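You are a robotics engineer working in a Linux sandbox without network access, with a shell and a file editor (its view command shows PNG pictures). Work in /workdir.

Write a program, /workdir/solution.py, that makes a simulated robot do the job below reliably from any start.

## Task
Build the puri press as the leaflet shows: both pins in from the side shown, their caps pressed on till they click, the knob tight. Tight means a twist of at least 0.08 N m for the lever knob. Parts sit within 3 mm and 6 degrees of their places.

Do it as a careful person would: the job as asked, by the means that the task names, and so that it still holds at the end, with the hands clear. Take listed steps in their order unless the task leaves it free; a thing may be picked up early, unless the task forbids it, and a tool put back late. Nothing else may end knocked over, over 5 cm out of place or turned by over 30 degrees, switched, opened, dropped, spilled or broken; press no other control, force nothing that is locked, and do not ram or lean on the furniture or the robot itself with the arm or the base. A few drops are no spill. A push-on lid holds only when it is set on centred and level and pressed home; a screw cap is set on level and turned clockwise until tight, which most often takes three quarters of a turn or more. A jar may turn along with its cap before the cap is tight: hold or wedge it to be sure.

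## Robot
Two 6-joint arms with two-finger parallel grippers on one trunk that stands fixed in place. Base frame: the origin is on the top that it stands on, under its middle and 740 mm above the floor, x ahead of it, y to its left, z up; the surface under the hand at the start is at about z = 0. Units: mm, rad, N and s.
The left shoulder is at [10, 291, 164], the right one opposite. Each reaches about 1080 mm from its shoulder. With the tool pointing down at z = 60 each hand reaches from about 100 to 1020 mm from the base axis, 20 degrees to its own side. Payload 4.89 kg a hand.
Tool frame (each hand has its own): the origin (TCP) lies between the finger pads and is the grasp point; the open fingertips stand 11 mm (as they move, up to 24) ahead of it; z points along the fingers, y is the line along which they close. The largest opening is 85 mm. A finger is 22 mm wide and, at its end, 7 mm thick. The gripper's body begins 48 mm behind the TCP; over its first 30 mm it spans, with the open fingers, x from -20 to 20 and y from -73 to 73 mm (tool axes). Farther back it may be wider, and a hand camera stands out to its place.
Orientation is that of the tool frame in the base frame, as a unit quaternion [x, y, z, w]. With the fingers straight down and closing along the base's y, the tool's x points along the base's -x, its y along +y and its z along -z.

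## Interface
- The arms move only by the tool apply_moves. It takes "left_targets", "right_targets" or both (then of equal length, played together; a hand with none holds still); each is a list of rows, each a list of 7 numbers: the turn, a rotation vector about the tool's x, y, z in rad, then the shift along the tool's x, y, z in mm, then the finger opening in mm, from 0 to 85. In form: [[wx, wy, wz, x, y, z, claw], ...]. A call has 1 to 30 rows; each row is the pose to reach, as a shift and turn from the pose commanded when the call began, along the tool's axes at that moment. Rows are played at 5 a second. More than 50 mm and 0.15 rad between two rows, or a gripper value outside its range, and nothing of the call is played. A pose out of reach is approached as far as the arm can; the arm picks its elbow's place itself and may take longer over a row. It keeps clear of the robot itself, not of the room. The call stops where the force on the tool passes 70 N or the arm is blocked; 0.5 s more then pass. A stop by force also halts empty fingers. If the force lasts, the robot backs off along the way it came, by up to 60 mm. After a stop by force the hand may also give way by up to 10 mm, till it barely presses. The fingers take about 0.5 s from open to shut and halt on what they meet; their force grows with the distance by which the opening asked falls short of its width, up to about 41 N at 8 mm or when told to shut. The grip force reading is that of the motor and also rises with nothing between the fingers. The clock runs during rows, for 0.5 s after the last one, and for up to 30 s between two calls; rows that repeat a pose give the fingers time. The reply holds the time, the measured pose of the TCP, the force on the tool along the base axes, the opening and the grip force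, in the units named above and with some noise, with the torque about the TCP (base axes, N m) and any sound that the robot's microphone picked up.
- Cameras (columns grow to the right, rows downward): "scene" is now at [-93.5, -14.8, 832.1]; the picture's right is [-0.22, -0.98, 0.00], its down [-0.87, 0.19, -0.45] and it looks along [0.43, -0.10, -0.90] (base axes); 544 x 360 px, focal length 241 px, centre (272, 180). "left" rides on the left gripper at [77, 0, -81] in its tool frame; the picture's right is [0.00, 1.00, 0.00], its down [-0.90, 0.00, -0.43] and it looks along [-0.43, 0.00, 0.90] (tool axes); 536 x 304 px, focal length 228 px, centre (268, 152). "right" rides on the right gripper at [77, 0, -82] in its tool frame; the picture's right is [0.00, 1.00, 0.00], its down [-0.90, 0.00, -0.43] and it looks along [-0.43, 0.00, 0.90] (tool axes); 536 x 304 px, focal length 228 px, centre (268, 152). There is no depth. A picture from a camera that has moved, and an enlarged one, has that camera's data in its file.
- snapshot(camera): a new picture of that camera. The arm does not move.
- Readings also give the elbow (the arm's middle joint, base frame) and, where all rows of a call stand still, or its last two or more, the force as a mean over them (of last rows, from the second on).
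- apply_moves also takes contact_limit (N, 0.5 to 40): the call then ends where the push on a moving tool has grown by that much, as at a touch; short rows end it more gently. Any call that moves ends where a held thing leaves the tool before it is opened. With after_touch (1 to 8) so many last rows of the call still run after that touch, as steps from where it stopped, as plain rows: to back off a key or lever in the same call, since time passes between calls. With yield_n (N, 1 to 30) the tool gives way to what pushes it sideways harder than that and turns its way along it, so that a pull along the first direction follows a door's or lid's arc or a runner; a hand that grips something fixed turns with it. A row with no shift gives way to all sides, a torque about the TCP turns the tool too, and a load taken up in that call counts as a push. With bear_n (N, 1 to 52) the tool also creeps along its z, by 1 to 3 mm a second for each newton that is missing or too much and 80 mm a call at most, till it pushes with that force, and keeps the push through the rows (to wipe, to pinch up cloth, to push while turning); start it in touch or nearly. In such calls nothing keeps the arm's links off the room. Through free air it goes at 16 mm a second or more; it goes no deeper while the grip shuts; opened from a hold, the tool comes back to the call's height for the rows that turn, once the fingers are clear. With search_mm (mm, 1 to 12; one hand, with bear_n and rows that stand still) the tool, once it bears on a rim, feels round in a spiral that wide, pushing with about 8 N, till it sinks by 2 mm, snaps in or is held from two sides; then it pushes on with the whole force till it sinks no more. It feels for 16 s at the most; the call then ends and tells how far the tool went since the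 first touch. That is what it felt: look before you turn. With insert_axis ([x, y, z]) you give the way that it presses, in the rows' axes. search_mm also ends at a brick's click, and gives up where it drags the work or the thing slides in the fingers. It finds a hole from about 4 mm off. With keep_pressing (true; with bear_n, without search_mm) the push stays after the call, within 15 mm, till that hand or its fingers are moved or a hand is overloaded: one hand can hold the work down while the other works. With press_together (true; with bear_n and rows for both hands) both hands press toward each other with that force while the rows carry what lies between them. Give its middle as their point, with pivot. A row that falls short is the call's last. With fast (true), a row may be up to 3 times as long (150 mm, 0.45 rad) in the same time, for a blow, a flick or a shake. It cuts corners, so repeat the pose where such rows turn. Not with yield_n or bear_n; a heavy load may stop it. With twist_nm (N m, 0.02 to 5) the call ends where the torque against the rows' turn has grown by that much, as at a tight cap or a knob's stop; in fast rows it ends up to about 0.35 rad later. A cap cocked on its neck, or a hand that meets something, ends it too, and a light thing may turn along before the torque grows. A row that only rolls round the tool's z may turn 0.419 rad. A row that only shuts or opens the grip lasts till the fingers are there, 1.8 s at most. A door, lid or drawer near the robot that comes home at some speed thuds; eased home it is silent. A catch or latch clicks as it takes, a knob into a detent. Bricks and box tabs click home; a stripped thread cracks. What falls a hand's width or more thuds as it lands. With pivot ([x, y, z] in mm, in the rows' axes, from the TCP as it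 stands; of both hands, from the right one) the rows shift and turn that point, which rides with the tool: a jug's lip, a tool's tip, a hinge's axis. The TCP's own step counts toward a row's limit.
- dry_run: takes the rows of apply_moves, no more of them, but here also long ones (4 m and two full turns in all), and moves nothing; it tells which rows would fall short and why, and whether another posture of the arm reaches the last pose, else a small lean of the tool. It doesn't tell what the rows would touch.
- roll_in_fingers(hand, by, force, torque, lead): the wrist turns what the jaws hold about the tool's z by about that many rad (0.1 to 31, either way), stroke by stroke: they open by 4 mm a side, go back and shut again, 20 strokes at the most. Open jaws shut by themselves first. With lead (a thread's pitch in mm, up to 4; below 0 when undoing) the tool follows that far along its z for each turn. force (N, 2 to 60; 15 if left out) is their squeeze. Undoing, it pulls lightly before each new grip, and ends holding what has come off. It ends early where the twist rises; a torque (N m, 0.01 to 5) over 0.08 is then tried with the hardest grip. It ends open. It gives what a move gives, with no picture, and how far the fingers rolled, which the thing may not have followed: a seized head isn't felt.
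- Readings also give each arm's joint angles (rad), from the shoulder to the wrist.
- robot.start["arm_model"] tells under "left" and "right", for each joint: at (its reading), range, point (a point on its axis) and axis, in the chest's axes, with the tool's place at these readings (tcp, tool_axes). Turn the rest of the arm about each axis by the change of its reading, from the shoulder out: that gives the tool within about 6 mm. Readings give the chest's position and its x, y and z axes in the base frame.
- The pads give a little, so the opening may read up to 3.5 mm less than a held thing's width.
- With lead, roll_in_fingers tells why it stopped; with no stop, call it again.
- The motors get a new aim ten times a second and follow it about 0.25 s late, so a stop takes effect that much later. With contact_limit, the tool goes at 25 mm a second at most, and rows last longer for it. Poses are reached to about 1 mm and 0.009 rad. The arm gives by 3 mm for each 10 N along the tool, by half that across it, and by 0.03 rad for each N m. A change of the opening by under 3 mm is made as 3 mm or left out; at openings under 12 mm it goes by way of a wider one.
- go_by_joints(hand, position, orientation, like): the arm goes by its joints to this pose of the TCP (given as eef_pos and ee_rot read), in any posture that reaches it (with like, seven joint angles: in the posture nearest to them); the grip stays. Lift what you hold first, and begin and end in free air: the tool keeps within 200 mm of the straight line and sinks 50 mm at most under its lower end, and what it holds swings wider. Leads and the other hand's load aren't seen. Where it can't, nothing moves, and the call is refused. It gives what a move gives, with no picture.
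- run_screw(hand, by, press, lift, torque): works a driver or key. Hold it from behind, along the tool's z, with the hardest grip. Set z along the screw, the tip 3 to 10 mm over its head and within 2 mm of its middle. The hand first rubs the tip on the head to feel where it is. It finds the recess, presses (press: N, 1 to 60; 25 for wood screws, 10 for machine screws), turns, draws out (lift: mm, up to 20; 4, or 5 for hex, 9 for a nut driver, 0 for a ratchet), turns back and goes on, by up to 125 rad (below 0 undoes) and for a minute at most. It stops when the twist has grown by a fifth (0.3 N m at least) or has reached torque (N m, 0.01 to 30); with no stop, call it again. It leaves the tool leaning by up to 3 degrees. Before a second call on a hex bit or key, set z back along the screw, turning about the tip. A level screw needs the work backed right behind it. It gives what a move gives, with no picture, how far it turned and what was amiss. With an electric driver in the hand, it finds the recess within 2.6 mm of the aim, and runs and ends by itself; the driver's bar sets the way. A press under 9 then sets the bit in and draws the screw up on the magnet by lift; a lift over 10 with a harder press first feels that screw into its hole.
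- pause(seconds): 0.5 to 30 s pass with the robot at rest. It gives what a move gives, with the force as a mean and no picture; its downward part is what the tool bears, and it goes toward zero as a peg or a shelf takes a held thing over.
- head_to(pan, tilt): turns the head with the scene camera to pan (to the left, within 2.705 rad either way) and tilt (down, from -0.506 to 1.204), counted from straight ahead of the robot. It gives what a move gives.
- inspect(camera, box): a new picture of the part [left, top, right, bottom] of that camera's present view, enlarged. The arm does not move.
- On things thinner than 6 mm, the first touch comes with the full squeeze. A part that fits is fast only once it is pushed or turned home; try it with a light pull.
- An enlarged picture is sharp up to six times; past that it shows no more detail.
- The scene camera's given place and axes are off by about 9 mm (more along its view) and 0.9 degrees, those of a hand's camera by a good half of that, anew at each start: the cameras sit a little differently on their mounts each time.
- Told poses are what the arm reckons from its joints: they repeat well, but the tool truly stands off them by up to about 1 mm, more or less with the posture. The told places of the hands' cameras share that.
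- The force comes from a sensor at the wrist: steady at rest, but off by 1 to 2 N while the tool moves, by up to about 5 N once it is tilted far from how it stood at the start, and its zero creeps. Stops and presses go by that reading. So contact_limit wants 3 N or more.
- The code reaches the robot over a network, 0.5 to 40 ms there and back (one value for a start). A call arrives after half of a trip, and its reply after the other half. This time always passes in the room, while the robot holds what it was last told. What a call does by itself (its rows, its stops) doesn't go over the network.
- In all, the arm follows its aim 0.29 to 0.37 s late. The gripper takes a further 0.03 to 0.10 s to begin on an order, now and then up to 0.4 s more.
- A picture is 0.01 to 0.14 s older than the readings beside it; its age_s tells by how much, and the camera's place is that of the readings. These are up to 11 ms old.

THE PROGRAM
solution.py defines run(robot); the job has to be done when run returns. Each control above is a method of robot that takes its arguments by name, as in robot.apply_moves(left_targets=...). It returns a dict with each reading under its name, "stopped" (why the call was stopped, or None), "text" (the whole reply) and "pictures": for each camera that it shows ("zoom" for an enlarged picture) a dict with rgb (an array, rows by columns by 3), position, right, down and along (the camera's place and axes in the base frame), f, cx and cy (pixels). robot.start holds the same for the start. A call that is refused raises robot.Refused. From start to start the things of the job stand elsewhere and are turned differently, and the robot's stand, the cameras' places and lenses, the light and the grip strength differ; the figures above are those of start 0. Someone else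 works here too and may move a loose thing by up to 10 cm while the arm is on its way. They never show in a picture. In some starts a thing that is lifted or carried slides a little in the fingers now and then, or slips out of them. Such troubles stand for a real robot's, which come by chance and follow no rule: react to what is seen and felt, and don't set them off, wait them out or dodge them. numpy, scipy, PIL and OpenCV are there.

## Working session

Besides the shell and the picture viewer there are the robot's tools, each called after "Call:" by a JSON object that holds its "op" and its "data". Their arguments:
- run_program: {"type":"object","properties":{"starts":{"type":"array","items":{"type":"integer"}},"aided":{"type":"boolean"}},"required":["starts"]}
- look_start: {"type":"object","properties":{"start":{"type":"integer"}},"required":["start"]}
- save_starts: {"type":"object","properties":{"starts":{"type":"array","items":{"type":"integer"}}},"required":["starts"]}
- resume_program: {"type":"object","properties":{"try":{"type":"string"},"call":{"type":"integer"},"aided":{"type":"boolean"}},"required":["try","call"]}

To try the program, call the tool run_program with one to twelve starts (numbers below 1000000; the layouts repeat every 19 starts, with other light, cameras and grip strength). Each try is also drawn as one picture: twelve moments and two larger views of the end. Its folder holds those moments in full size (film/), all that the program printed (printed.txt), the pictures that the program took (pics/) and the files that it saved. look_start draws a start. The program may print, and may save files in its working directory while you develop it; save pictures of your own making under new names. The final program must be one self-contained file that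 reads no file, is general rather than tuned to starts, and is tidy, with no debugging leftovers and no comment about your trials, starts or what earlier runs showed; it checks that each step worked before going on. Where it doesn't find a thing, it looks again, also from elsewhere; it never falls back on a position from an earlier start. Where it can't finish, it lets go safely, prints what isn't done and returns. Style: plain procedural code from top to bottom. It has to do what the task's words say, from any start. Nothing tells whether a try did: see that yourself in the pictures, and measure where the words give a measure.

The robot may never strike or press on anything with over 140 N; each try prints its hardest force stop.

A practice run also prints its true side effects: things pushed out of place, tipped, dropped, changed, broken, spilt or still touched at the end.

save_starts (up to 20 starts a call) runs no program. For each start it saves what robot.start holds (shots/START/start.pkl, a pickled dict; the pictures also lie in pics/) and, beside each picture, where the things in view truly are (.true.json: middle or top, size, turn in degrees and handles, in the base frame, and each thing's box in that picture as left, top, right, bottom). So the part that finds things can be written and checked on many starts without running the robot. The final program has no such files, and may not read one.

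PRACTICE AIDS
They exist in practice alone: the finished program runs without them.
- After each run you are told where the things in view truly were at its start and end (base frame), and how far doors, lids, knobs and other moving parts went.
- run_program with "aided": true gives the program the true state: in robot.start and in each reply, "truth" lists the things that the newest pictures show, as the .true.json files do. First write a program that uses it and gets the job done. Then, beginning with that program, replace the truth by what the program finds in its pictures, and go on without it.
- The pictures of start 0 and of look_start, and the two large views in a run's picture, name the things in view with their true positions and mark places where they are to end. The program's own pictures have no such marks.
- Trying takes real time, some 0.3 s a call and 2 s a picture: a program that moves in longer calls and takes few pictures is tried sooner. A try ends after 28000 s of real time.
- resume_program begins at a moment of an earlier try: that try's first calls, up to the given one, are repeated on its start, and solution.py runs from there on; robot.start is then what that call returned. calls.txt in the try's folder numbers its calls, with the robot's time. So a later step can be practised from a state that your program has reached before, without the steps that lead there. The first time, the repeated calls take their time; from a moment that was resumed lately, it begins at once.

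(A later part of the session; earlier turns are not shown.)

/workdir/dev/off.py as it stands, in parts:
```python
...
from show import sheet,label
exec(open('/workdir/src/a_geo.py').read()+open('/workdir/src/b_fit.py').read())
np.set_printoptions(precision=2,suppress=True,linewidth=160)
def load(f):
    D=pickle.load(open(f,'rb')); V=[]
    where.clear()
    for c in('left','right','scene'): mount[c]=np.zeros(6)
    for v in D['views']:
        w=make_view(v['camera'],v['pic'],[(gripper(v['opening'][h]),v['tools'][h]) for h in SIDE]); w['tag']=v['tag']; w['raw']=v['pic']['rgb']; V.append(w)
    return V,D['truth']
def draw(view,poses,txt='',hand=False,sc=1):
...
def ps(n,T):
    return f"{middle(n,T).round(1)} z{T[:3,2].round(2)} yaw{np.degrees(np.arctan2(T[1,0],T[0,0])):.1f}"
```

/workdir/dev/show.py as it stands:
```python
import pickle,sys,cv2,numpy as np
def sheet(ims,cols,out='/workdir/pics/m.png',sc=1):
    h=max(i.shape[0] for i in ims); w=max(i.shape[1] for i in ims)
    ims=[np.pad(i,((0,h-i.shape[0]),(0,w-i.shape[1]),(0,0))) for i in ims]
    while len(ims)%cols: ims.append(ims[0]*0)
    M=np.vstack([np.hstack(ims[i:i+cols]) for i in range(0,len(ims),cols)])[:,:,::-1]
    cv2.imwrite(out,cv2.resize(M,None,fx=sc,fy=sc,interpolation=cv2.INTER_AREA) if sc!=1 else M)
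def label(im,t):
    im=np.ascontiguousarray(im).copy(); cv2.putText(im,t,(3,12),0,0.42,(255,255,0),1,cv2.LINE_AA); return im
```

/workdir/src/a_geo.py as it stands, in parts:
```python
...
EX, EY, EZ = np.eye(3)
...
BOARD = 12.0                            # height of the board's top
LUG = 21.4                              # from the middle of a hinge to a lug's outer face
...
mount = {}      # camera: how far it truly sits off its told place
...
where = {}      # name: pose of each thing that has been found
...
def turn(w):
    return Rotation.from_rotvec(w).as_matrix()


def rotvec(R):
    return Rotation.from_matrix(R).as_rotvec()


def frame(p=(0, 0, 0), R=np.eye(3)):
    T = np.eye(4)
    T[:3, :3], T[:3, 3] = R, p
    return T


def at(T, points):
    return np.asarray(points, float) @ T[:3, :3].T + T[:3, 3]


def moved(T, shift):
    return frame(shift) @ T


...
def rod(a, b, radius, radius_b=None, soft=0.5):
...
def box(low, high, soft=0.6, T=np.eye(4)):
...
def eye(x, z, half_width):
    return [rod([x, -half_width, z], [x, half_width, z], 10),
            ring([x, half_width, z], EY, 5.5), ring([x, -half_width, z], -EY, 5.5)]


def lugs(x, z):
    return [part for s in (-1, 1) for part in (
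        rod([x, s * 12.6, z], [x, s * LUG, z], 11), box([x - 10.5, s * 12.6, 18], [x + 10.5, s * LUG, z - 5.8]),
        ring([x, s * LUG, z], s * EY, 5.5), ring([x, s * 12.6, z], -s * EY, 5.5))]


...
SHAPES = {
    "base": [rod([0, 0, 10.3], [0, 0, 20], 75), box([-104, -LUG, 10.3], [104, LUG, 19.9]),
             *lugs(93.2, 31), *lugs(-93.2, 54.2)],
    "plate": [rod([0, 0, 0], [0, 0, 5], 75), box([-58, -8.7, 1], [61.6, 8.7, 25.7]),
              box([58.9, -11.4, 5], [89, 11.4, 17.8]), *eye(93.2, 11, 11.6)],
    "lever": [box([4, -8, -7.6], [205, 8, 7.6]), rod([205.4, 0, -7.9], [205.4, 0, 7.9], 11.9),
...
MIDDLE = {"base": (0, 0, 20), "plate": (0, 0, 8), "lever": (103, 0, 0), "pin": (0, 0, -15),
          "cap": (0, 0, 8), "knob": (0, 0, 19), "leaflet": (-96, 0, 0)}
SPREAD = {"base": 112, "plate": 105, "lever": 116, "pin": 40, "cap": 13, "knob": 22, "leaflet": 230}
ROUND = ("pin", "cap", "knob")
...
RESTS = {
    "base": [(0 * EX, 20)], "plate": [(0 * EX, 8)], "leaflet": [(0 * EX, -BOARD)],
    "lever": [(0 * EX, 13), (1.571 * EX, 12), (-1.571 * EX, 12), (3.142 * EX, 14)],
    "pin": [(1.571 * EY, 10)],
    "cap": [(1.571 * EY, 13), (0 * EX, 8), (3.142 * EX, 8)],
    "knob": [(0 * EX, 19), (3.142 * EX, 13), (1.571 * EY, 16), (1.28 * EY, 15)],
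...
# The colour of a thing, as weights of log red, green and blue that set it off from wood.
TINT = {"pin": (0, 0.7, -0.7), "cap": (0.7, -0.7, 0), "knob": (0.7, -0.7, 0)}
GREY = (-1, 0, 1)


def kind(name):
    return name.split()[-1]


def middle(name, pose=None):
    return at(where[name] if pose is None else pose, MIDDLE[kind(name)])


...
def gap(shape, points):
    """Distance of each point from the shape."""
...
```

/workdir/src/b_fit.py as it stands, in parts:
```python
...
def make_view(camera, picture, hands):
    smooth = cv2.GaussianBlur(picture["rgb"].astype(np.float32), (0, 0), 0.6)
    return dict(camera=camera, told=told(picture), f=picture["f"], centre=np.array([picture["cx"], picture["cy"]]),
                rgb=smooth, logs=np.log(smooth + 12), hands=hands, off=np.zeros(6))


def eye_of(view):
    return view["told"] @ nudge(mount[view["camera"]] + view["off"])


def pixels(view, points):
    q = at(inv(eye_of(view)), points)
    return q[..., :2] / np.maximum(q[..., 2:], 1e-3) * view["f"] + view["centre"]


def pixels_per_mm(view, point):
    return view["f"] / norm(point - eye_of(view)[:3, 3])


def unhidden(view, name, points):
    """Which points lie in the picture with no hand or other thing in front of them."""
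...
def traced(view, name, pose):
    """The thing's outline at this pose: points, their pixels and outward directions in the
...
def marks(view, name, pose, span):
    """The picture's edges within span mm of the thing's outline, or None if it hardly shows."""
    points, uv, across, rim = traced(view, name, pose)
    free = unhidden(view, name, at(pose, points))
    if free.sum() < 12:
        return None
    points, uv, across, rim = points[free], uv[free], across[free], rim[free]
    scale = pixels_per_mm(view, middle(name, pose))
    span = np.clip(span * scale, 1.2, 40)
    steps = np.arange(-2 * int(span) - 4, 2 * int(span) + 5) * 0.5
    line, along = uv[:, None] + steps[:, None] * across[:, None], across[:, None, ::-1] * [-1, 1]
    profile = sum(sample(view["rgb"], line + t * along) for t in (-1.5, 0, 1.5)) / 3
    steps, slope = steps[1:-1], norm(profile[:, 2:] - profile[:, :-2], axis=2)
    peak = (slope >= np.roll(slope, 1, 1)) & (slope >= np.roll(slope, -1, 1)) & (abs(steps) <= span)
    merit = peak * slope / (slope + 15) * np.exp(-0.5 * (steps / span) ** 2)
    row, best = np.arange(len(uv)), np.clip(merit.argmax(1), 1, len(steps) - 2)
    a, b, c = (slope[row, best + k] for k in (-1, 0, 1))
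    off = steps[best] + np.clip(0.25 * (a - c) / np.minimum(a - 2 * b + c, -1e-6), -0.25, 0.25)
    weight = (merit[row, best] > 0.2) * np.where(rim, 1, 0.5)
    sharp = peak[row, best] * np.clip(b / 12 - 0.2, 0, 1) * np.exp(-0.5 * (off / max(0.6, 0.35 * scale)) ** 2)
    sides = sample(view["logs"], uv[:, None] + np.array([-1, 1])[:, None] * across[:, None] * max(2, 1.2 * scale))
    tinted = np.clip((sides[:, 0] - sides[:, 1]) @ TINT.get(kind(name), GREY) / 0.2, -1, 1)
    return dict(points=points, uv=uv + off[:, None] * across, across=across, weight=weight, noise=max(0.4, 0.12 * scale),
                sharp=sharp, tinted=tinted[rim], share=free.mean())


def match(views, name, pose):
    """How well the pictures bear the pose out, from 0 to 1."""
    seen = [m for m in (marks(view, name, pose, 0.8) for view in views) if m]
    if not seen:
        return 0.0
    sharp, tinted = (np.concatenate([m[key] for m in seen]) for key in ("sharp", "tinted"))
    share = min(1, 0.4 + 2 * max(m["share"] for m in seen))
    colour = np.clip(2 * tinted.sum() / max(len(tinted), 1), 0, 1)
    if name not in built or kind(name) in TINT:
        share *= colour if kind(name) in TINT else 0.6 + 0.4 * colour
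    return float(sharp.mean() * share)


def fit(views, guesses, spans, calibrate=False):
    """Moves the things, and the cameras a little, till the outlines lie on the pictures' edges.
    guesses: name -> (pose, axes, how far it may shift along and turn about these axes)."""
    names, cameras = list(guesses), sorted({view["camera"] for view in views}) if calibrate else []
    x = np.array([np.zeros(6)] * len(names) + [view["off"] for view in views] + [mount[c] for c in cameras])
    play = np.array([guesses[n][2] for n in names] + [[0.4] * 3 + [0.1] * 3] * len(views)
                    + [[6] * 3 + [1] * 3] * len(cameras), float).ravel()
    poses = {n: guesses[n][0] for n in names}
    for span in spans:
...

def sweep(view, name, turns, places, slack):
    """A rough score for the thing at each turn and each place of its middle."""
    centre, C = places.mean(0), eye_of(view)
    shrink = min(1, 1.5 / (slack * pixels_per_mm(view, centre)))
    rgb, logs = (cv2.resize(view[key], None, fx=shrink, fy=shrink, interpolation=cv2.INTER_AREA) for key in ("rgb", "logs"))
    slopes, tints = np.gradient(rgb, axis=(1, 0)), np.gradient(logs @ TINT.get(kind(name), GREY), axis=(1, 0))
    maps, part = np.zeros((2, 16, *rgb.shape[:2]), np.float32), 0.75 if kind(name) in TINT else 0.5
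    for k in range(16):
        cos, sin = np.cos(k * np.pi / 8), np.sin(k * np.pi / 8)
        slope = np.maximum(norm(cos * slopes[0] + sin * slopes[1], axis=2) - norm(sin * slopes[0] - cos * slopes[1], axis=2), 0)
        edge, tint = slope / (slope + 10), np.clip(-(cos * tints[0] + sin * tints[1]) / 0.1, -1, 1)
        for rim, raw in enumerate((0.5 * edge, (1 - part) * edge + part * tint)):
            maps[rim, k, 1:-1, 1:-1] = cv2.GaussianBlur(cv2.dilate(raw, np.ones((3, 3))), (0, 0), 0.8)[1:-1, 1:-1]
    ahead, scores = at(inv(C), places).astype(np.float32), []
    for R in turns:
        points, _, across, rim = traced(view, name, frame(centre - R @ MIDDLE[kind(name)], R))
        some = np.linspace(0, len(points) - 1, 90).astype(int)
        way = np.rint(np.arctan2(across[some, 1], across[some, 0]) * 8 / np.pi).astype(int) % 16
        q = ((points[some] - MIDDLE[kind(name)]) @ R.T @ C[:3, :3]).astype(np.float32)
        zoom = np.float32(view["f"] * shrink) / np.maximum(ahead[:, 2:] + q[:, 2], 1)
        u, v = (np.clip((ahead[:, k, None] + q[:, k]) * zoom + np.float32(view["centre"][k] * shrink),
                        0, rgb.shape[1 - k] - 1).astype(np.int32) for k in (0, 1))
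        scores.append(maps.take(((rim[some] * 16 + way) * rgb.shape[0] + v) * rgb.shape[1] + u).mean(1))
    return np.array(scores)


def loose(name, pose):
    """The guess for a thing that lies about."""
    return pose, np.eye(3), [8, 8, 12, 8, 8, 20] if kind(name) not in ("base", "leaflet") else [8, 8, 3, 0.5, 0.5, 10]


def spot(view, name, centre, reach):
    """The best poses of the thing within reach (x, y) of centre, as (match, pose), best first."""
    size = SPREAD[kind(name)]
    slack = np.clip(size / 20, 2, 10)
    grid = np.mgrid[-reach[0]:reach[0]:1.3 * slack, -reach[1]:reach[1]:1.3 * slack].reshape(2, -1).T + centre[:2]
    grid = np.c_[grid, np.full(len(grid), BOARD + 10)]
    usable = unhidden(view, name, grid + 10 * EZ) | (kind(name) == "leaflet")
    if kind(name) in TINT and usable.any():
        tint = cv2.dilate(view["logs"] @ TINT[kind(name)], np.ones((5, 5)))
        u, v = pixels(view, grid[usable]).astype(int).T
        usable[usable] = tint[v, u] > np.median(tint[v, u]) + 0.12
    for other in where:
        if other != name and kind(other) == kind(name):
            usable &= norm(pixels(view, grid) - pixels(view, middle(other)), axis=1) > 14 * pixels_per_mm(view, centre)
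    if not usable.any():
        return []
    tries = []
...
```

View /workdir/pics/m.png

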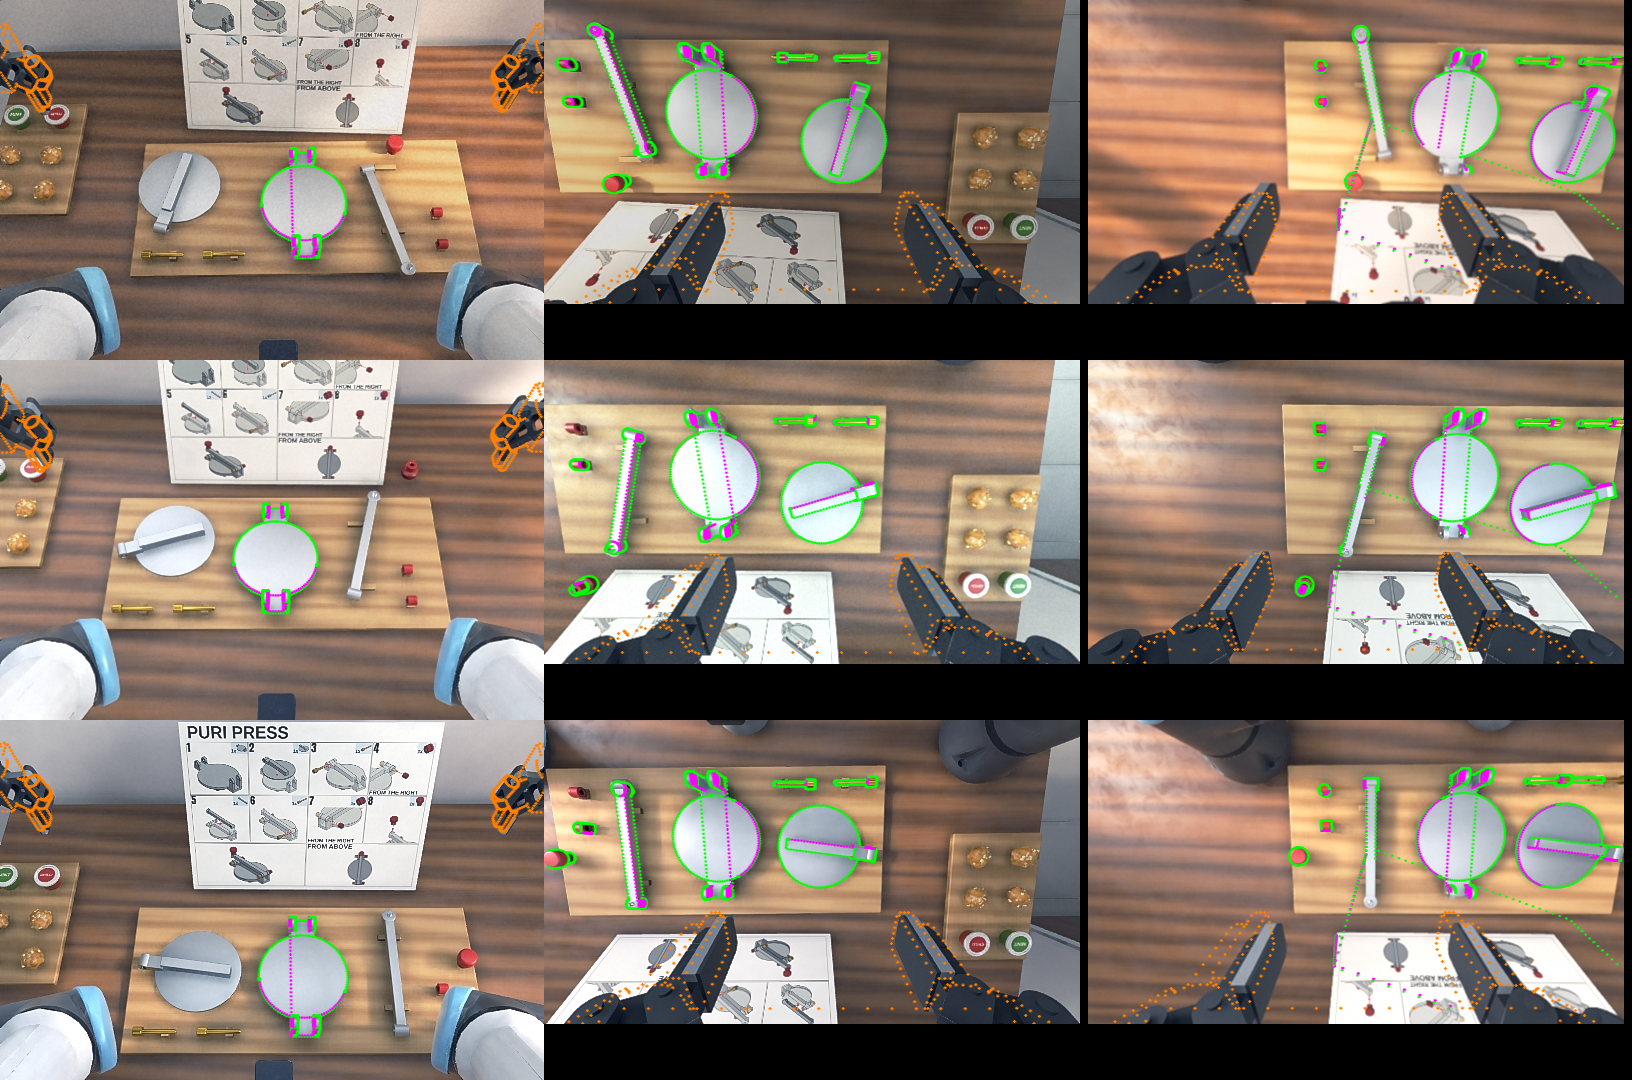

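```bash
cd /workdir; python3 - <<'E'
import re
a=open('src/a_geo.py').read()
a=a.replace('''    "base": [rod([0, 0, 10.3], [0, 0, 20], 75), box([-104, -LUG, 10.3], [104, LUG, 19.9]),
             *lugs(93.2, 31), *lugs(-93.2, 54.2)],''','''    "base": [rod([0, 0, 10.3], [0, 0, 20], 75), *lugs(93.2, 31), *lugs(-93.2, 54.2),
             box([71, -LUG, 10.3], [104, LUG, 19.6]), box([-71, -LUG, 10.3], [-104, LUG, 19.6])],''')
open('src/a_geo.py','w').write(a)
b=open('src/b_fit.py').read()
i=b.index('def match('); j=b.index('def fit(')
b=b[:i]+'''def match(views, name, pose):
    """How much the pictures speak for the pose, and what share of its outline they bear out."""
    seen = [m for m in (marks(view, name, pose, 0.8) for view in views) if m]
    if not seen:
        return -np.inf, 0.0
    sharp, tinted = (np.concatenate([m[key] for m in seen]) for key in ("sharp", "tinted"))
    if kind(name) in TINT:
        sharp = sharp * np.clip(2.5 * tinted.sum() / max(len(tinted), 1), 0, 1)
    return (sharp - 0.35).sum(), sharp.mean() * min(1, 0.4 + 2 * max(m["share"] for m in seen))


'''+b[j:]
i=b.index('def loose(')
b=b[:i]+'''def peaks(views, name, turns, places, slack, count):
    """The likeliest poses from a sweep over turns and places, each with the turn opposite."""
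    scores, found = sum(sweep(view, name, turns, places, slack) for view in views), []
    for _ in range(count):
        t, p = np.unravel_index(scores.argmax(), scores.shape)
        found += [(scores[t, p], frame(places[p] - R @ MIDDLE[kind(name)], R)) for R in turns[[t, t - len(turns) // 2]]]
        scores[:, norm(places - places[p], axis=1) < 4 * slack] = -1
    return found


def best_fit(views, name, poses, axes, play, slack):
    """Fits each of the poses; gives the one the pictures speak for most, and its match."""
    results = []
    for pose in poses:
        trial = [dict(view) for view in views]
        pose = fit(trial, {name: (pose, axes, play)}, np.array([1.3, 0.8, 0.5, 0.3, 0.2]) * slack)[name]
        results.append((*match(trial, name, pose), pose))
    _, share, pose = max(results, key=lambda result: result[0])
    return pose, share


def rough(views, name, centre, reach, floors, count):
    """Likely poses of a thing that lies within reach (x, y) of centre, on one of the floors."""
    size, tint = SPREAD[kind(name)], TINT.get(kind(name))
    slack = np.clip(size / 20, 2, 10)
    grid = np.mgrid[-reach[0]:reach[0]:1.3 * slack, -reach[1]:reach[1]:1.3 * slack].reshape(2, -1).T + centre[:2]
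    grid = np.vstack([np.c_[grid, np.full(len(grid), floor + 10.0)] for floor in floors])
    if tint:
        coloured = np.zeros(len(grid), bool)
        for view in views:
            shows, colour = unhidden(view, name, grid + 10 * EZ), view["logs"] @ tint
            u, v = pixels(view, grid).astype(int).T
            colour = cv2.dilate(colour, np.ones((9, 9))) - np.median(colour)
            coloured |= shows & (colour[np.clip(v, 0, len(colour) - 1), np.clip(u, 0, colour.shape[1] - 1)] > 0.12)
        grid = grid[coloured]
    for other in where:
        if other != name and TINT.get(kind(other), kind(other)) == (tint or kind(name)):
            grid = grid[gap(SHAPES[kind(other)], at(inv(where[other]), grid * [1, 1, 0] + middle(other) * EZ)) > 6]
    found = []
    for lie, height in RESTS[kind(name)] if len(grid) else []:
        steps = 1 if kind(name) in ROUND and not lie[1] else 2 * int(max(1.6 * size / slack, 10))
        turns = turn(np.outer(np.arange(steps) * 2 * np.pi / steps, EZ)) @ turn(lie)
        found += peaks(views, name, turns, grid + (height - 10) * EZ, slack, count)
    found.sort(key=lambda item: -item[0])
    return [pose for score, pose in found if score > 0.7 * found[0][0]], slack


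def spot(views, name, centre, reach, floors=(BOARD,), count=1):
    """The pose of a thing that lies near centre, and its match."""
    poses, slack = rough(views, name, centre, reach, floors, count)
    play = [8, 8, 8, 0.5, 0.5, 10] if name in ("base", "leaflet") else [8, 8, 8, 10, 10, 20]
    return best_fit(views, name, poses, np.eye(3), play, slack) if poses else (None, 0.0)


'''
open('src/b_fit.py','w').write(b)
E
cat > dev/t2.py <<'E'
from off import *
ims=[]
def calib(V):
    v=[v for v in V if v['tag']=='scenez'][0]
    T,sh=spot([v],'base',np.array([330,0,20]),(220,330),count=2); 
    cal=[v for v in V if v['tag'][:3]=='cal']+[v]; ps_=[]
    for v in cal:
        P,sh=spot([v],'base',T[:3,3],(45,45)); ps_.append(P)
        P=fit([v],{'base':(P,np.eye(3),[5,5,5,2,2,2])},[1.5,1,.6])['base']; v['own']=P; v['sh']=match([v],'base',P)[1]
    T=frame([*np.mean([v['own'][:2,3] for v in cal],0),BOARD],turn(rotvec(cal[0]['own'][:3,:3])*EZ))
    for v in cal:
        D=inv(v['told'])@T@inv(v['own'])@eye_of(v); v['off']=np.r_[D[:3,3],100*rotvec(D[:3,:3])]
    T=fit(cal,{'base':(T,np.eye(3),[10,10,1,.1,.1,5])},[1.5,1,1,.6,.6,.5],True)['base']; where['base']=T
    print('base',T[:3,3],np.degrees(rotvec(T[:3,:3])),'own',[round(v['sh'],2) for v in cal],'joint',[round(match([v],'base',T)[1],2) for v in cal])
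    print('  mounts',mount['left'],mount['right'],mount['scene']); print('  offs',np.abs([v['off'] for v in cal]).max(0))
    return cal
if __name__=='__main__':
  for f in sorted(glob.glob('/workdir/runs/011_*/data.pkl')):
    V,truth=load(f); t=time.time(); cal=calib(V); b=where['base'][:3,3]
    print('  true',[t['centre'] for t in truth if t['name']=='press base'],round(time.time()-t,1))
    T,sh=spot([cal[-1]],'leaflet',b+[190,0,0],(100,200),count=2); print('  leaflet',T[:3,3],ps('leaflet',T),round(sh,2),[(t['centre'],t['yaw']) for t in truth if 'leaflet' in t['name']]); where['leaflet']=T
    ims+=[draw(cal[k],where,hand=True) for k in(-1,1,3)]
  sheet(ims[:15],3)
E
cd dev; python3 t2.py
```

```text
base [331.63 -45.27  -2.89] [-0.    0.   -1.07] own [np.float64(0.72), np.float64(0.23), np.float64(0.67), np.float64(0.64), np.float64(0.29), np.float64(0.38), np.float64(0.72)] joint [np.float64(0.68), np.float64(0.1), np.float64(0.66), np.float64(0.52), np.float64(0.29), np.float64(0.42), np.float64(0.73)]
  mounts [ 4.48 -0.28 25.05 -0.29 -1.23  1.13] [-0.45 -7.82  7.9  -1.52 -0.32  1.65] [-9.25 -0.96  7.37 -0.38 -0.29  2.91]
  offs [2.85 6.06 1.86 0.8  0.38 0.19]
  true [[332.0, -50.0, 45.0]] 4.8
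  leaflet [345.19   5.96  11.84] [428.9  53.   13.2] z[-0.01 -0.02  1.  ] yaw-150.7 0.28 [([600.0, -44.0, 133.0], -93.0)]
base [331.58   0.73  11.27] [ 0.    0.   -0.06] own [np.float64(0.73), np.float64(0.63), np.float64(0.63), np.float64(0.69), np.float64(0.68), np.float64(0.68), np.float64(0.75)] joint [np.float64(0.73), np.float64(0.63), np.float64(0.63), np.float64(0.69), np.float64(0.67), np.float64(0.68), np.float64(0.78)]
  mounts [-3.62 -1.31 -1.92  0.09  0.42 -0.17] [-0.45  3.39  0.94  1.27  0.5  -0.21] [-4.3   0.37 -5.72 -0.56 -0.29  0.13]
  offs [0.2  0.16 0.14 0.01 0.03 0.03]
  true [[332.0, 0.0, 45.0]] 5.3
  leaflet [592.16 109.99   1.49] [501.1 140.5   2. ] z[ 0.   -0.01  1.  ] yaw-18.5 0.38 [([608.0, -5.0, 133.0], -91.0)]
base [231.65 -48.73  10.69] [ 0.01  0.04 -0.  ] own [np.float64(0.7), np.float64(0.7), np.float64(0.68), np.float64(0.67), np.float64(0.61), np.float64(0.58), np.float64(0.75)] joint [np.float64(0.7), np.float64(0.7), np.float64(0.68), np.float64(0.65), np.float64(0.61), np.float64(0.58), np.float64(0.76)]
  mounts [-1.76 -0.93 -3.87  0.13 -0.19  0.81] [-3.38 -4.95 -0.32 -0.44 -1.4   0.46] [-0.35 -4.81 -5.22 -0.08 -0.47 -0.03]
  offs [0.43 0.25 0.28 0.05 0.07 0.08]
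  true [[232.0, -50.0, 45.0]] 4.7
  leaflet [523.15 -56.86 -11.09] [427.3 -57.6  -6.5] z[ 0.05 -0.01  1.  ] yaw0.4 0.57 [([513.0, -59.0, 133.0], -90.0)]
base [231.59  51.    13.77] [-0.04  0.18  1.19] own [np.float64(0.67), np.float64(0.65), np.float64(0.68), np.float64(0.67), np.float64(0.31), np.float64(0.64), np.float64(0.75)] joint [np.float64(0.66), np.float64(0.65), np.float64(0.68), np.float64(0.66), np.float64(0.29), np.float64(0.64), np.float64(0.75)]
  mounts [ 1.82  2.11 -1.2   1.02  1.31 -1.54] [ -0.62 -10.82  -6.02  -0.16   0.04  -2.07] [ -1.51 -10.94   1.75   1.11  -2.77  -1.8 ]
  offs [0.61 0.37 0.95 0.08 0.07 0.34]
  true [[232.0, 50.0, 45.0]] 4.7
  leaflet [486.28 145.06 -19.75] [393.2 168.5 -19.9] z[-0.   -0.01  1.  ] yaw-14.1 0.45 [([510.0, 134.0, 133.0], -90.0)]
base [ 331.2  -100.58   12.98] [-0.04  0.25  1.24] own [np.float64(0.71), np.float64(0.71), np.float64(0.69), np.float64(0.69), np.float64(0.27), np.float64(0.62), np.float64(0.72)] joint [np.float64(0.7), np.float64(0.71), np.float64(0.69), np.float64(0.69), np.float64(0.29), np.float64(0.61), np.float64(0.72)]
  mounts [-5.64 -0.92 -0.22  0.13  1.25 -1.84] [-4.73  8.95  1.02  0.01 -0.22 -3.13] [ 6.52 -4.69  5.38 -1.07 -1.11 -2.4 ]
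  offs [0.5  0.62 0.39 0.05 0.05 0.44]
  true [[332.0, -100.0, 45.0]] 4.6
  leaflet [ 690.78 -186.67    6.02] [ 595.  -179.6    6. ] z[0. 0. 1.] yaw-4.3 0.22 [([603.0, -168.0, 133.0], -87.0)]
base [282.28  -0.6   12.79] [-0.07  0.15  0.75] own [np.float64(0.69), np.float64(0.66), np.float64(0.52), np.float64(0.67), np.float64(0.35), np.float64(0.68), np.float64(0.8)] joint [np.float64(0.69), np.float64(0.65), np.float64(0.67), np.float64(0.67), np.float64(0.38), np.float64(0.67), np.float64(0.79)]
  mounts [ 2.96  3.64 -7.34 -0.61  1.29  0.66] [ 0.37 -0.87  1.13 -0.82  0.56 -1.47] [-1.01 -8.13  0.64 -0.04  0.35  1.04]
  offs [0.34 0.27 0.47 0.1  0.03 0.18]
  true [[282.0, 0.0, 45.0]] 4.7
  leaflet [565.59  -7.67  -7.4 ] [469.9 -15.2  -4.2] z[ 0.04 -0.02  1.  ] yaw4.5 0.56 [([557.0, -13.0, 133.0], -87.0)]
```

View /workdir/pics/m.png

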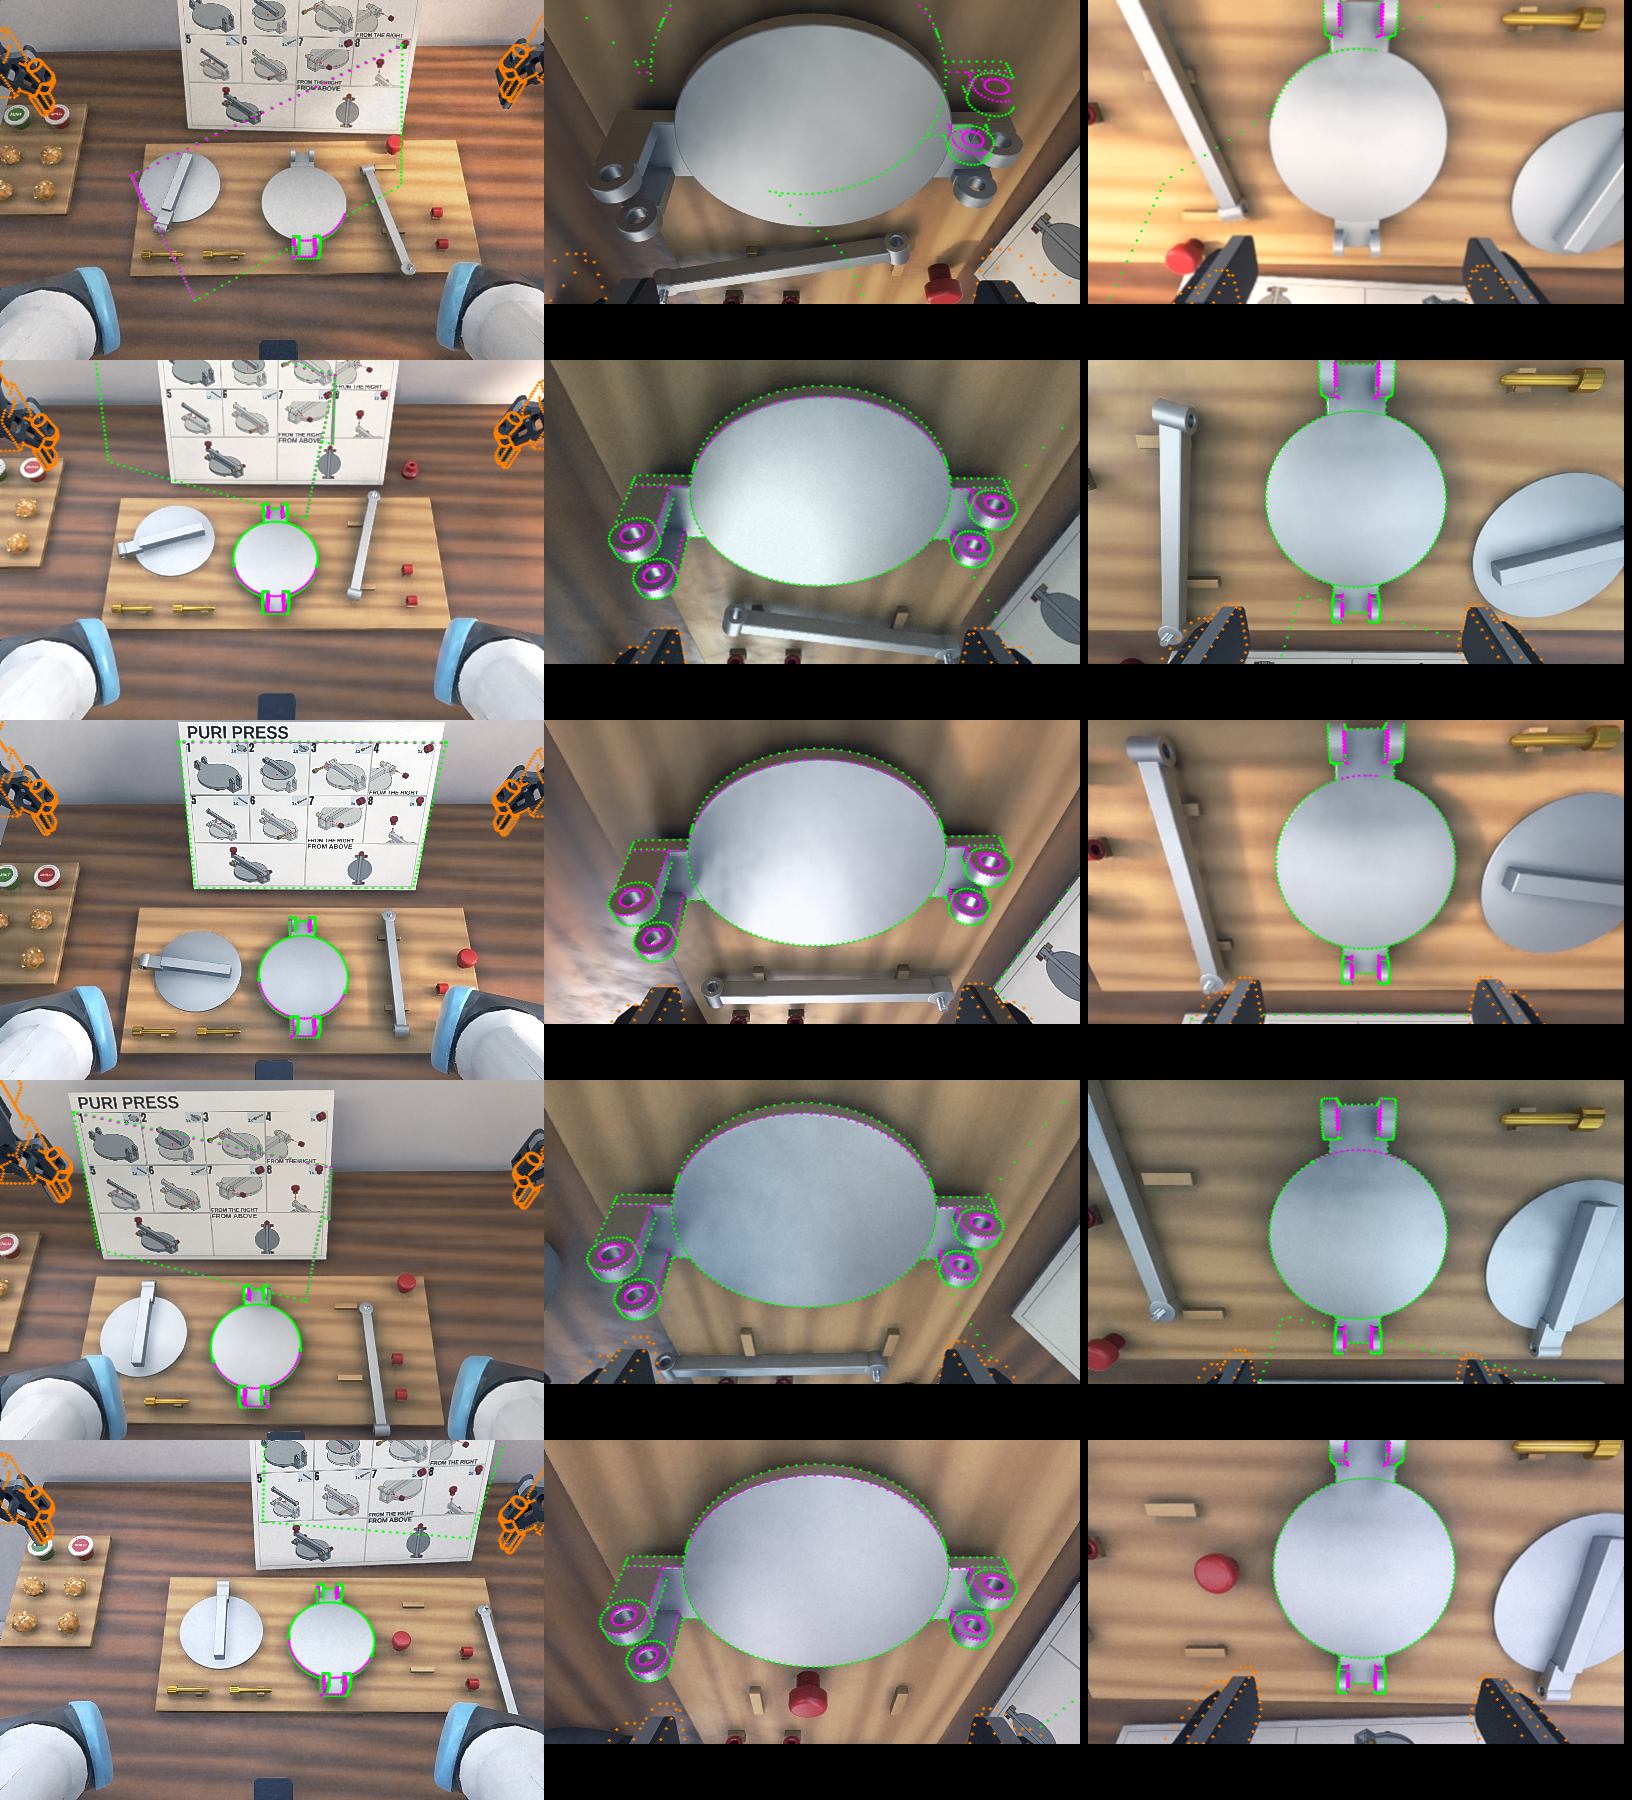

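```bash
cd /workdir; python3 - <<'E'
a=open('src/a_geo.py').read()
a=a.replace('''TINT = {"pin": (0, 0.7, -0.7), "cap": (0.7, -0.7, 0), "knob": (0.7, -0.7, 0)}
GREY = (-1, 0, 1)
''','''GREY, GOLD, RED, WHITE = (-1, 0, 1), (0, 0.7, -0.7), (0.7, -0.7, 0), (-0.2, 0.2, 0.4)
TINT = {"base": GREY, "plate": GREY, "lever": GREY, "pin": GOLD, "cap": RED, "knob": RED, "leaflet": WHITE}
''')
open('src/a_geo.py','w').write(a)
b=open('src/b_fit.py').read()
b=b.replace('TINT.get(kind(name), GREY)','TINT[kind(name)]').replace('if kind(name) in TINT:\n        sharp','if kind(name) in ROUND:\n        sharp')
b=b.replace('hands=hands, off=np.zeros(6))','hands=hands, off=np.zeros(6), maps={})')
i=b.index('def sweep(')
b=b[:i]+'''def edge_maps(view, what, shrink):
    """For creases and for silhouettes, and for 16 directions: how like such an edge each spot
    of the shrunken picture is."""
    if (what, shrink) not in view["maps"]:
        rgb, logs = (cv2.resize(view[key], None, fx=shrink, fy=shrink, interpolation=cv2.INTER_AREA) for key in ("rgb", "logs"))
        (dx, dy), (tx, ty) = (np.gradient(image, axis=(1, 0)) for image in (rgb, logs @ np.float32(TINT[what])))
        xx, xy, yy = (dx * dx).sum(2), (dx * dy).sum(2), (dy * dy).sum(2)
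        maps, part = np.zeros((2, 16, *xx.shape), np.float32), 0.5 if TINT[what] == GREY else 0.75
        for k in range(16):
            cos, sin = float(np.cos(k * np.pi / 8)), float(np.sin(k * np.pi / 8))
            across = np.maximum(cos * cos * xx + 2 * cos * sin * xy + sin * sin * yy, 0)
            slope = np.maximum(np.sqrt(across) - np.sqrt(np.maximum(xx + yy - across, 0)), 0)
            edge, tint = slope / (slope + 10), np.clip(-(cos * tx + sin * ty) / 0.1, -1, 1)
            for rim, raw in enumerate((0.5 * edge, (1 - part) * edge + part * tint)):
                maps[rim, k, 1:-1, 1:-1] = cv2.GaussianBlur(cv2.dilate(raw, np.ones((3, 3))), (0, 0), 0.8)[1:-1, 1:-1]
        view["maps"][what, shrink] = maps
    return view["maps"][what, shrink]


def sweep(view, name, turns, places, slack):
    """A score for each turn of the thing and each place of its middle, blurred by slack mm."""
    centre, C, mid = places.mean(0), eye_of(view), MIDDLE[kind(name)]
    shrink = min(1, 2 ** (round(2 * np.log2(1.5 / (slack * pixels_per_mm(view, centre)))) / 2))
    maps, ahead, scores = edge_maps(view, kind(name), shrink), at(inv(C), places).astype(np.float32), []
    rows, columns = maps.shape[2:]
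    for R in turns:
        pose = frame(centre - R @ mid, R)
        points, _, across, rim = traced(view, name, pose)
        some = np.flatnonzero(unhidden(view, name, at(pose, points)) | (np.ptp(places, axis=0).max() > 40))
        if len(some) < 12:
            scores.append(np.zeros(len(places)))
            continue
        some = some[np.linspace(0, len(some) - 1, 90 if len(places) > 999 else 300).astype(int)]
        way = np.rint(np.arctan2(across[some, 1], across[some, 0]) * 8 / np.pi).astype(int) % 16
        q = ((points[some] - mid) @ R.T @ C[:3, :3]).astype(np.float32)
        zoom = np.float32(view["f"] * shrink) / np.maximum(ahead[:, 2:] + q[:, 2], 1)
        u, v = (np.clip((ahead[:, k, None] + q[:, k]) * zoom + np.float32(view["centre"][k] * shrink),
                        0, size - 1).astype(np.int32) for k, size in enumerate((columns, rows)))
        scores.append(maps.take(((rim[some] * 16 + way) * rows + v) * columns + u).mean(1))
    return np.array(scores)


def peaks(views, name, turns, places, slack, count):
    """The likeliest (score, pose) from a sweep, each at another place."""
    scores, found = sum(sweep(view, name, turns, places, slack) for view in views), []
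    for _ in range(count):
        t, p = np.unravel_index(scores.argmax(), scores.shape)
        found.append((scores[t, p], frame(places[p] - turns[t] @ MIDDLE[kind(name)], turns[t])))
        scores[:, norm(places - places[p], axis=1) < 4 * slack] = -1
    return found


def lattice(reach, step):
    return np.stack(np.meshgrid(*(np.arange(-(r // step), r // step + 1) * step for r in reach)), -1).reshape(-1, len(reach))


def home_in(views, name, pose, axes, play, slack):
    """Closes in on a pose that is right to about slack mm: first by ever finer sweeps, along
    and about those of the axes that have play, then by fitting."""
    start, size, play = pose, SPREAD[kind(name)], np.array(play)
    views = [dict(view) for view in views]
    while slack > 1.5:
        slack /= 2
        places = middle(name, pose) + lattice(3.1 * slack * (play[:3] > 2), slack) @ axes.T
        angles = lattice([3.1 * slack / size], slack / size)
        turns = turn(angles * axes[:, play[3:].argmax()]) @ pose[:3, :3]
        pose = peaks(views, name, turns, places, slack, 1)[0][1]
    pose = fit(views, {name: (pose, axes, play)}, [2.5, 1.5, 1, 0.7])[name]
    return (*match(views, name, pose), pose)


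def rough(views, name, centre, reach, floors, count):
    """Likely poses of a thing that lies within reach (x, y) of centre, on one of the floors."""
    what = kind(name)
    slack = np.clip(SPREAD[what] / 20, 2, 8)
    grid = lattice(reach, 1.3 * slack) + centre[:2]
    grid = np.vstack([np.c_[grid, np.full(len(grid), floor + 10.0)] for floor in floors])
    if what in ROUND:
        coloured = np.zeros(len(grid), bool)
        for view in views:
            colour = view["logs"] @ TINT[what]
            colour = cv2.dilate(colour, np.ones((9, 9))) - np.median(colour)
            shows = unhidden(view, name, grid + 10 * EZ) & unhidden(view, name, grid)
            u, v = pixels(view, grid[shows]).astype(int).T
            coloured[shows] |= colour[v, u] > 0.12
        grid = grid[coloured]
    for other in where:
        if other != name and what in ROUND and TINT[kind(other)] == TINT[what]:
            grid = grid[gap(SHAPES[kind(other)], at(inv(where[other]), grid * [1, 1, 0] + middle(other) * EZ)) > 6]
    found = []
    for lie, height in RESTS[what] if len(grid) else []:
        steps = 1 if what in ROUND and not lie[1] else 2 * int(max(1.6 * SPREAD[what] / slack, 10))
        yaws = np.linspace(-0.3, 0.3, 15) if what == "leaflet" else np.arange(steps) * 2 * np.pi / steps
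        found += peaks(views, name, turn(np.outer(yaws, EZ)) @ turn(lie), grid + (height - 10) * EZ, slack, count)
    found.sort(key=lambda item: -item[0])
    return [pose for score, pose in found if score > 0.7 * found[0][0]], slack


def spot(views, name, centre, reach, floors=(BOARD,), count=1):
    """The pose of a thing that lies near centre, and its match."""
    poses, slack = rough(views, name, centre, reach, floors, count)
    if name != "leaflet":
        poses += [moved(frame(R=turn(np.pi * EZ)) @ moved(pose, -middle(name, pose)), middle(name, pose)) for pose in poses]
    play = {"leaflet": [8, 8, 0.5, 0.1, 0.1, 10], "base": [8, 8, 8, 1, 1, 10]}.get(name, [8, 8, 8, 10, 10, 20])
    results = [home_in(views, name, pose, np.eye(3), play, slack) for pose in poses]
    _, share, pose = max(results, key=lambda result: result[0], default=(0, 0.0, None))
    return pose, share


'''
open('src/b_fit.py','w').write(b)
E
cd dev; sed -i "s/\[round(v\['sh'\],2) for v in cal\]/np.array([v['sh'] for v in cal])/; s/\[round(match(\[v\],'base',T)\[1\],2) for v in cal\]/np.array([match([v],'base',T)[1] for v in cal])/" t2.py; python3 t2.py
```

```text
base [332.21 -50.87  12.52] [ 0.02  0.   -0.04] own [0.72 0.68 0.67 0.63 0.56 0.59 0.72] joint [0.72 0.67 0.67 0.64 0.55 0.59 0.73]
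  mounts [-0.85 -1.11  9.31 -0.72 -0.47 -0.57] [-2.58  7.48 -4.13  0.63  0.21 -0.94] [-1.27 -4.65 -2.83 -0.05 -0.51  0.98]
  offs [0.31 0.16 0.28 0.04 0.05 0.07]
  true [[332.0, -50.0, 45.0]] 8.9
  leaflet [548.95 -52.98   0.11] [459.  -86.5   0.1] z[ 0. -0.  1.] yaw20.4 0.32 [([600.0, -44.0, 133.0], -93.0)]
base [331.58   0.73  11.27] [ 0.01  0.   -0.06] own [0.73 0.63 0.63 0.69 0.68 0.69 0.78] joint [0.73 0.63 0.63 0.69 0.67 0.68 0.78]
  mounts [-3.64 -1.33 -1.92  0.08  0.43 -0.18] [-0.45  3.4   0.95  1.28  0.5  -0.22] [-4.3   0.48 -5.67 -0.55 -0.29  0.12]
  offs [0.2  0.17 0.15 0.01 0.03 0.04]
  true [[332.0, 0.0, 45.0]] 8.8
  leaflet [610.08  -3.89  -0.06] [514.1  -2.7  -0.1] z[0. 0. 1.] yaw-0.7 0.56 [([608.0, -5.0, 133.0], -91.0)]
base [231.65 -48.73  10.7 ] [ 0.01  0.04 -0.01] own [0.7  0.7  0.68 0.67 0.61 0.58 0.75] joint [0.7  0.7  0.68 0.65 0.61 0.58 0.76]
  mounts [-1.76 -0.92 -3.87  0.13 -0.19  0.82] [-3.37 -4.94 -0.33 -0.44 -1.4   0.47] [-0.34 -4.78 -5.23 -0.07 -0.46 -0.02]
  offs [0.43 0.26 0.28 0.05 0.07 0.08]
  true [[232.0, -50.0, 45.0]] 8.3
  leaflet [523.97 -60.17  -0.07] [428.2 -53.4  -0.1] z[ 0. -0.  1.] yaw-4.1 0.45 [([513.0, -59.0, 133.0], -90.0)]
base [231.47  50.35  11.58] [-0.03  0.    0.12] own [0.67 0.65 0.68 0.67 0.66 0.64 0.75] joint [0.67 0.65 0.68 0.67 0.66 0.64 0.75]
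  mounts [ 3.47  0.76  0.59  0.99  0.3  -0.02] [ -0.37 -11.16  -3.51  -0.01  -0.48   0.02] [-5.03 -8.88  2.61  1.14 -2.1  -0.09]
  offs [0.28 0.15 0.26 0.04 0.05 0.04]
  true [[232.0, 50.0, 45.0]] 8.3
  leaflet [565.85 132.55  -0.12] [469.8 132.3  -0.1] z[-0.  0.  1.] yaw0.2 0.55 [([510.0, 134.0, 133.0], -90.0)]
base [ 331.25 -100.8    12.1 ] [-0.04  0.02  0.05] own [0.71 0.71 0.69 0.7  0.63 0.62 0.71] joint [0.71 0.71 0.69 0.7  0.63 0.62 0.72]
  mounts [-3.51 -1.56  0.42  0.1   0.08 -0.16] [-4.48  8.98  1.66  0.   -0.78 -0.77] [ 0.54 -3.47  6.53 -0.78 -0.46 -0.48]
  offs [0.44 0.34 0.44 0.04 0.05 0.02]
  true [[332.0, -100.0, 45.0]] 9.8
  leaflet [ 556.02 -171.03    0.05] [ 460.2 -176.8    0.1] z[ 0. -0.  1.] yaw3.5 0.51 [([603.0, -168.0, 133.0], -87.0)]
base [282.16  -0.91  11.64] [-0.01  0.06  0.22] own [0.69 0.66 0.67 0.69 0.66 0.68 0.8 ] joint [0.69 0.65 0.67 0.68 0.67 0.67 0.8 ]
  mounts [ 3.7   2.9  -6.38 -0.64  0.83  1.39] [ 0.12 -0.32  2.48 -0.42  0.41 -0.42] [-1.85 -8.27  1.69 -0.12  0.52  1.91]
  offs [0.15 0.2  0.3  0.02 0.02 0.08]
  true [[282.0, 0.0, 45.0]] 8.3
  leaflet [560.17 -12.9    0.51] [464.3 -17.2   0.6] z[ 0. -0.  1.] yaw2.6 0.4 [([557.0, -13.0, 133.0], -87.0)]
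```

```bash
cd /workdir/dev; cat > t3.py <<'E'
from t2 import *
ims=[]; out={}
for f in sorted(glob.glob('/workdir/runs/011_*/data.pkl')):
    V,truth=load(f); cal=calib(V); b=where['base'][:3,3]; out[f]=(dict(mount),where['base'])
    v=cal[-1]
    P,sl=rough([v],'leaflet',b+[190,0,0],(100,200),[BOARD],3); print([p[:3,3].round() for p in P])
    T,sh=spot([v],'leaflet',b+[190,0,0],(100,200)); print('  leaflet',T[:3,3],ps('leaflet',T),round(sh,2),[(t['centre'],t['yaw']) for t in truth if 'leaflet' in t['name']]); where['leaflet']=T
    ims+=[draw(v,where)]
pickle.dump(out,open('cal.pkl','wb'))
sheet(ims,3)
E
python3 t3.py | grep -v -e mounts -e offs -e ^base
```

```text
[array([541., -54.,   0.]), array([521., -13.,   0.]), array([535., -59.,   0.])]
  leaflet [548.95 -52.98   0.11] [459.  -86.5   0.1] z[ 0. -0.  1.] yaw20.4 0.32 [([600.0, -44.0, 133.0], -93.0)]
[array([523.,  13.,   0.]), array([607.,  -3.,   0.]), array([523., -29.,   0.])]
  leaflet [509.31  18.61   0.21] [414.3   5.1   0.2] z[-0. -0.  1.] yaw8.1 0.29 [([608.0, -5.0, 133.0], -91.0)]
[array([517., -57.,   0.]), array([559., -59.,   0.]), array([527., -64.,   0.])]
  leaflet [523.97 -60.17  -0.07] [428.2 -53.4  -0.1] z[ 0. -0.  1.] yaw-4.1 0.45 [([513.0, -59.0, 133.0], -90.0)]
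[array([517., 136.,   0.]), array([559., 138.,   0.]), array([461., 126.,   0.])]
  leaflet [525.81 135.26  -0.07] [430.4 145.8  -0.1] z[ 0. -0.  1.] yaw-6.3 0.39 [([510.0, 134.0, 133.0], -90.0)]
[array([ 544., -174.,    0.]), array([ 544., -132.,    0.]), array([ 606., -165.,    0.])]
  leaflet [ 556.02 -171.03    0.05] [ 460.2 -176.8    0.1] z[ 0. -0.  1.] yaw3.5 0.51 [([603.0, -168.0, 133.0], -87.0)]
[array([558., -11.,   0.]), array([501., -19.,   0.])]
  leaflet [560.17 -12.9    0.51] [464.3 -17.2   0.6] z[ 0. -0.  1.] yaw2.6 0.4 [([557.0, -13.0, 133.0], -87.0)]
```

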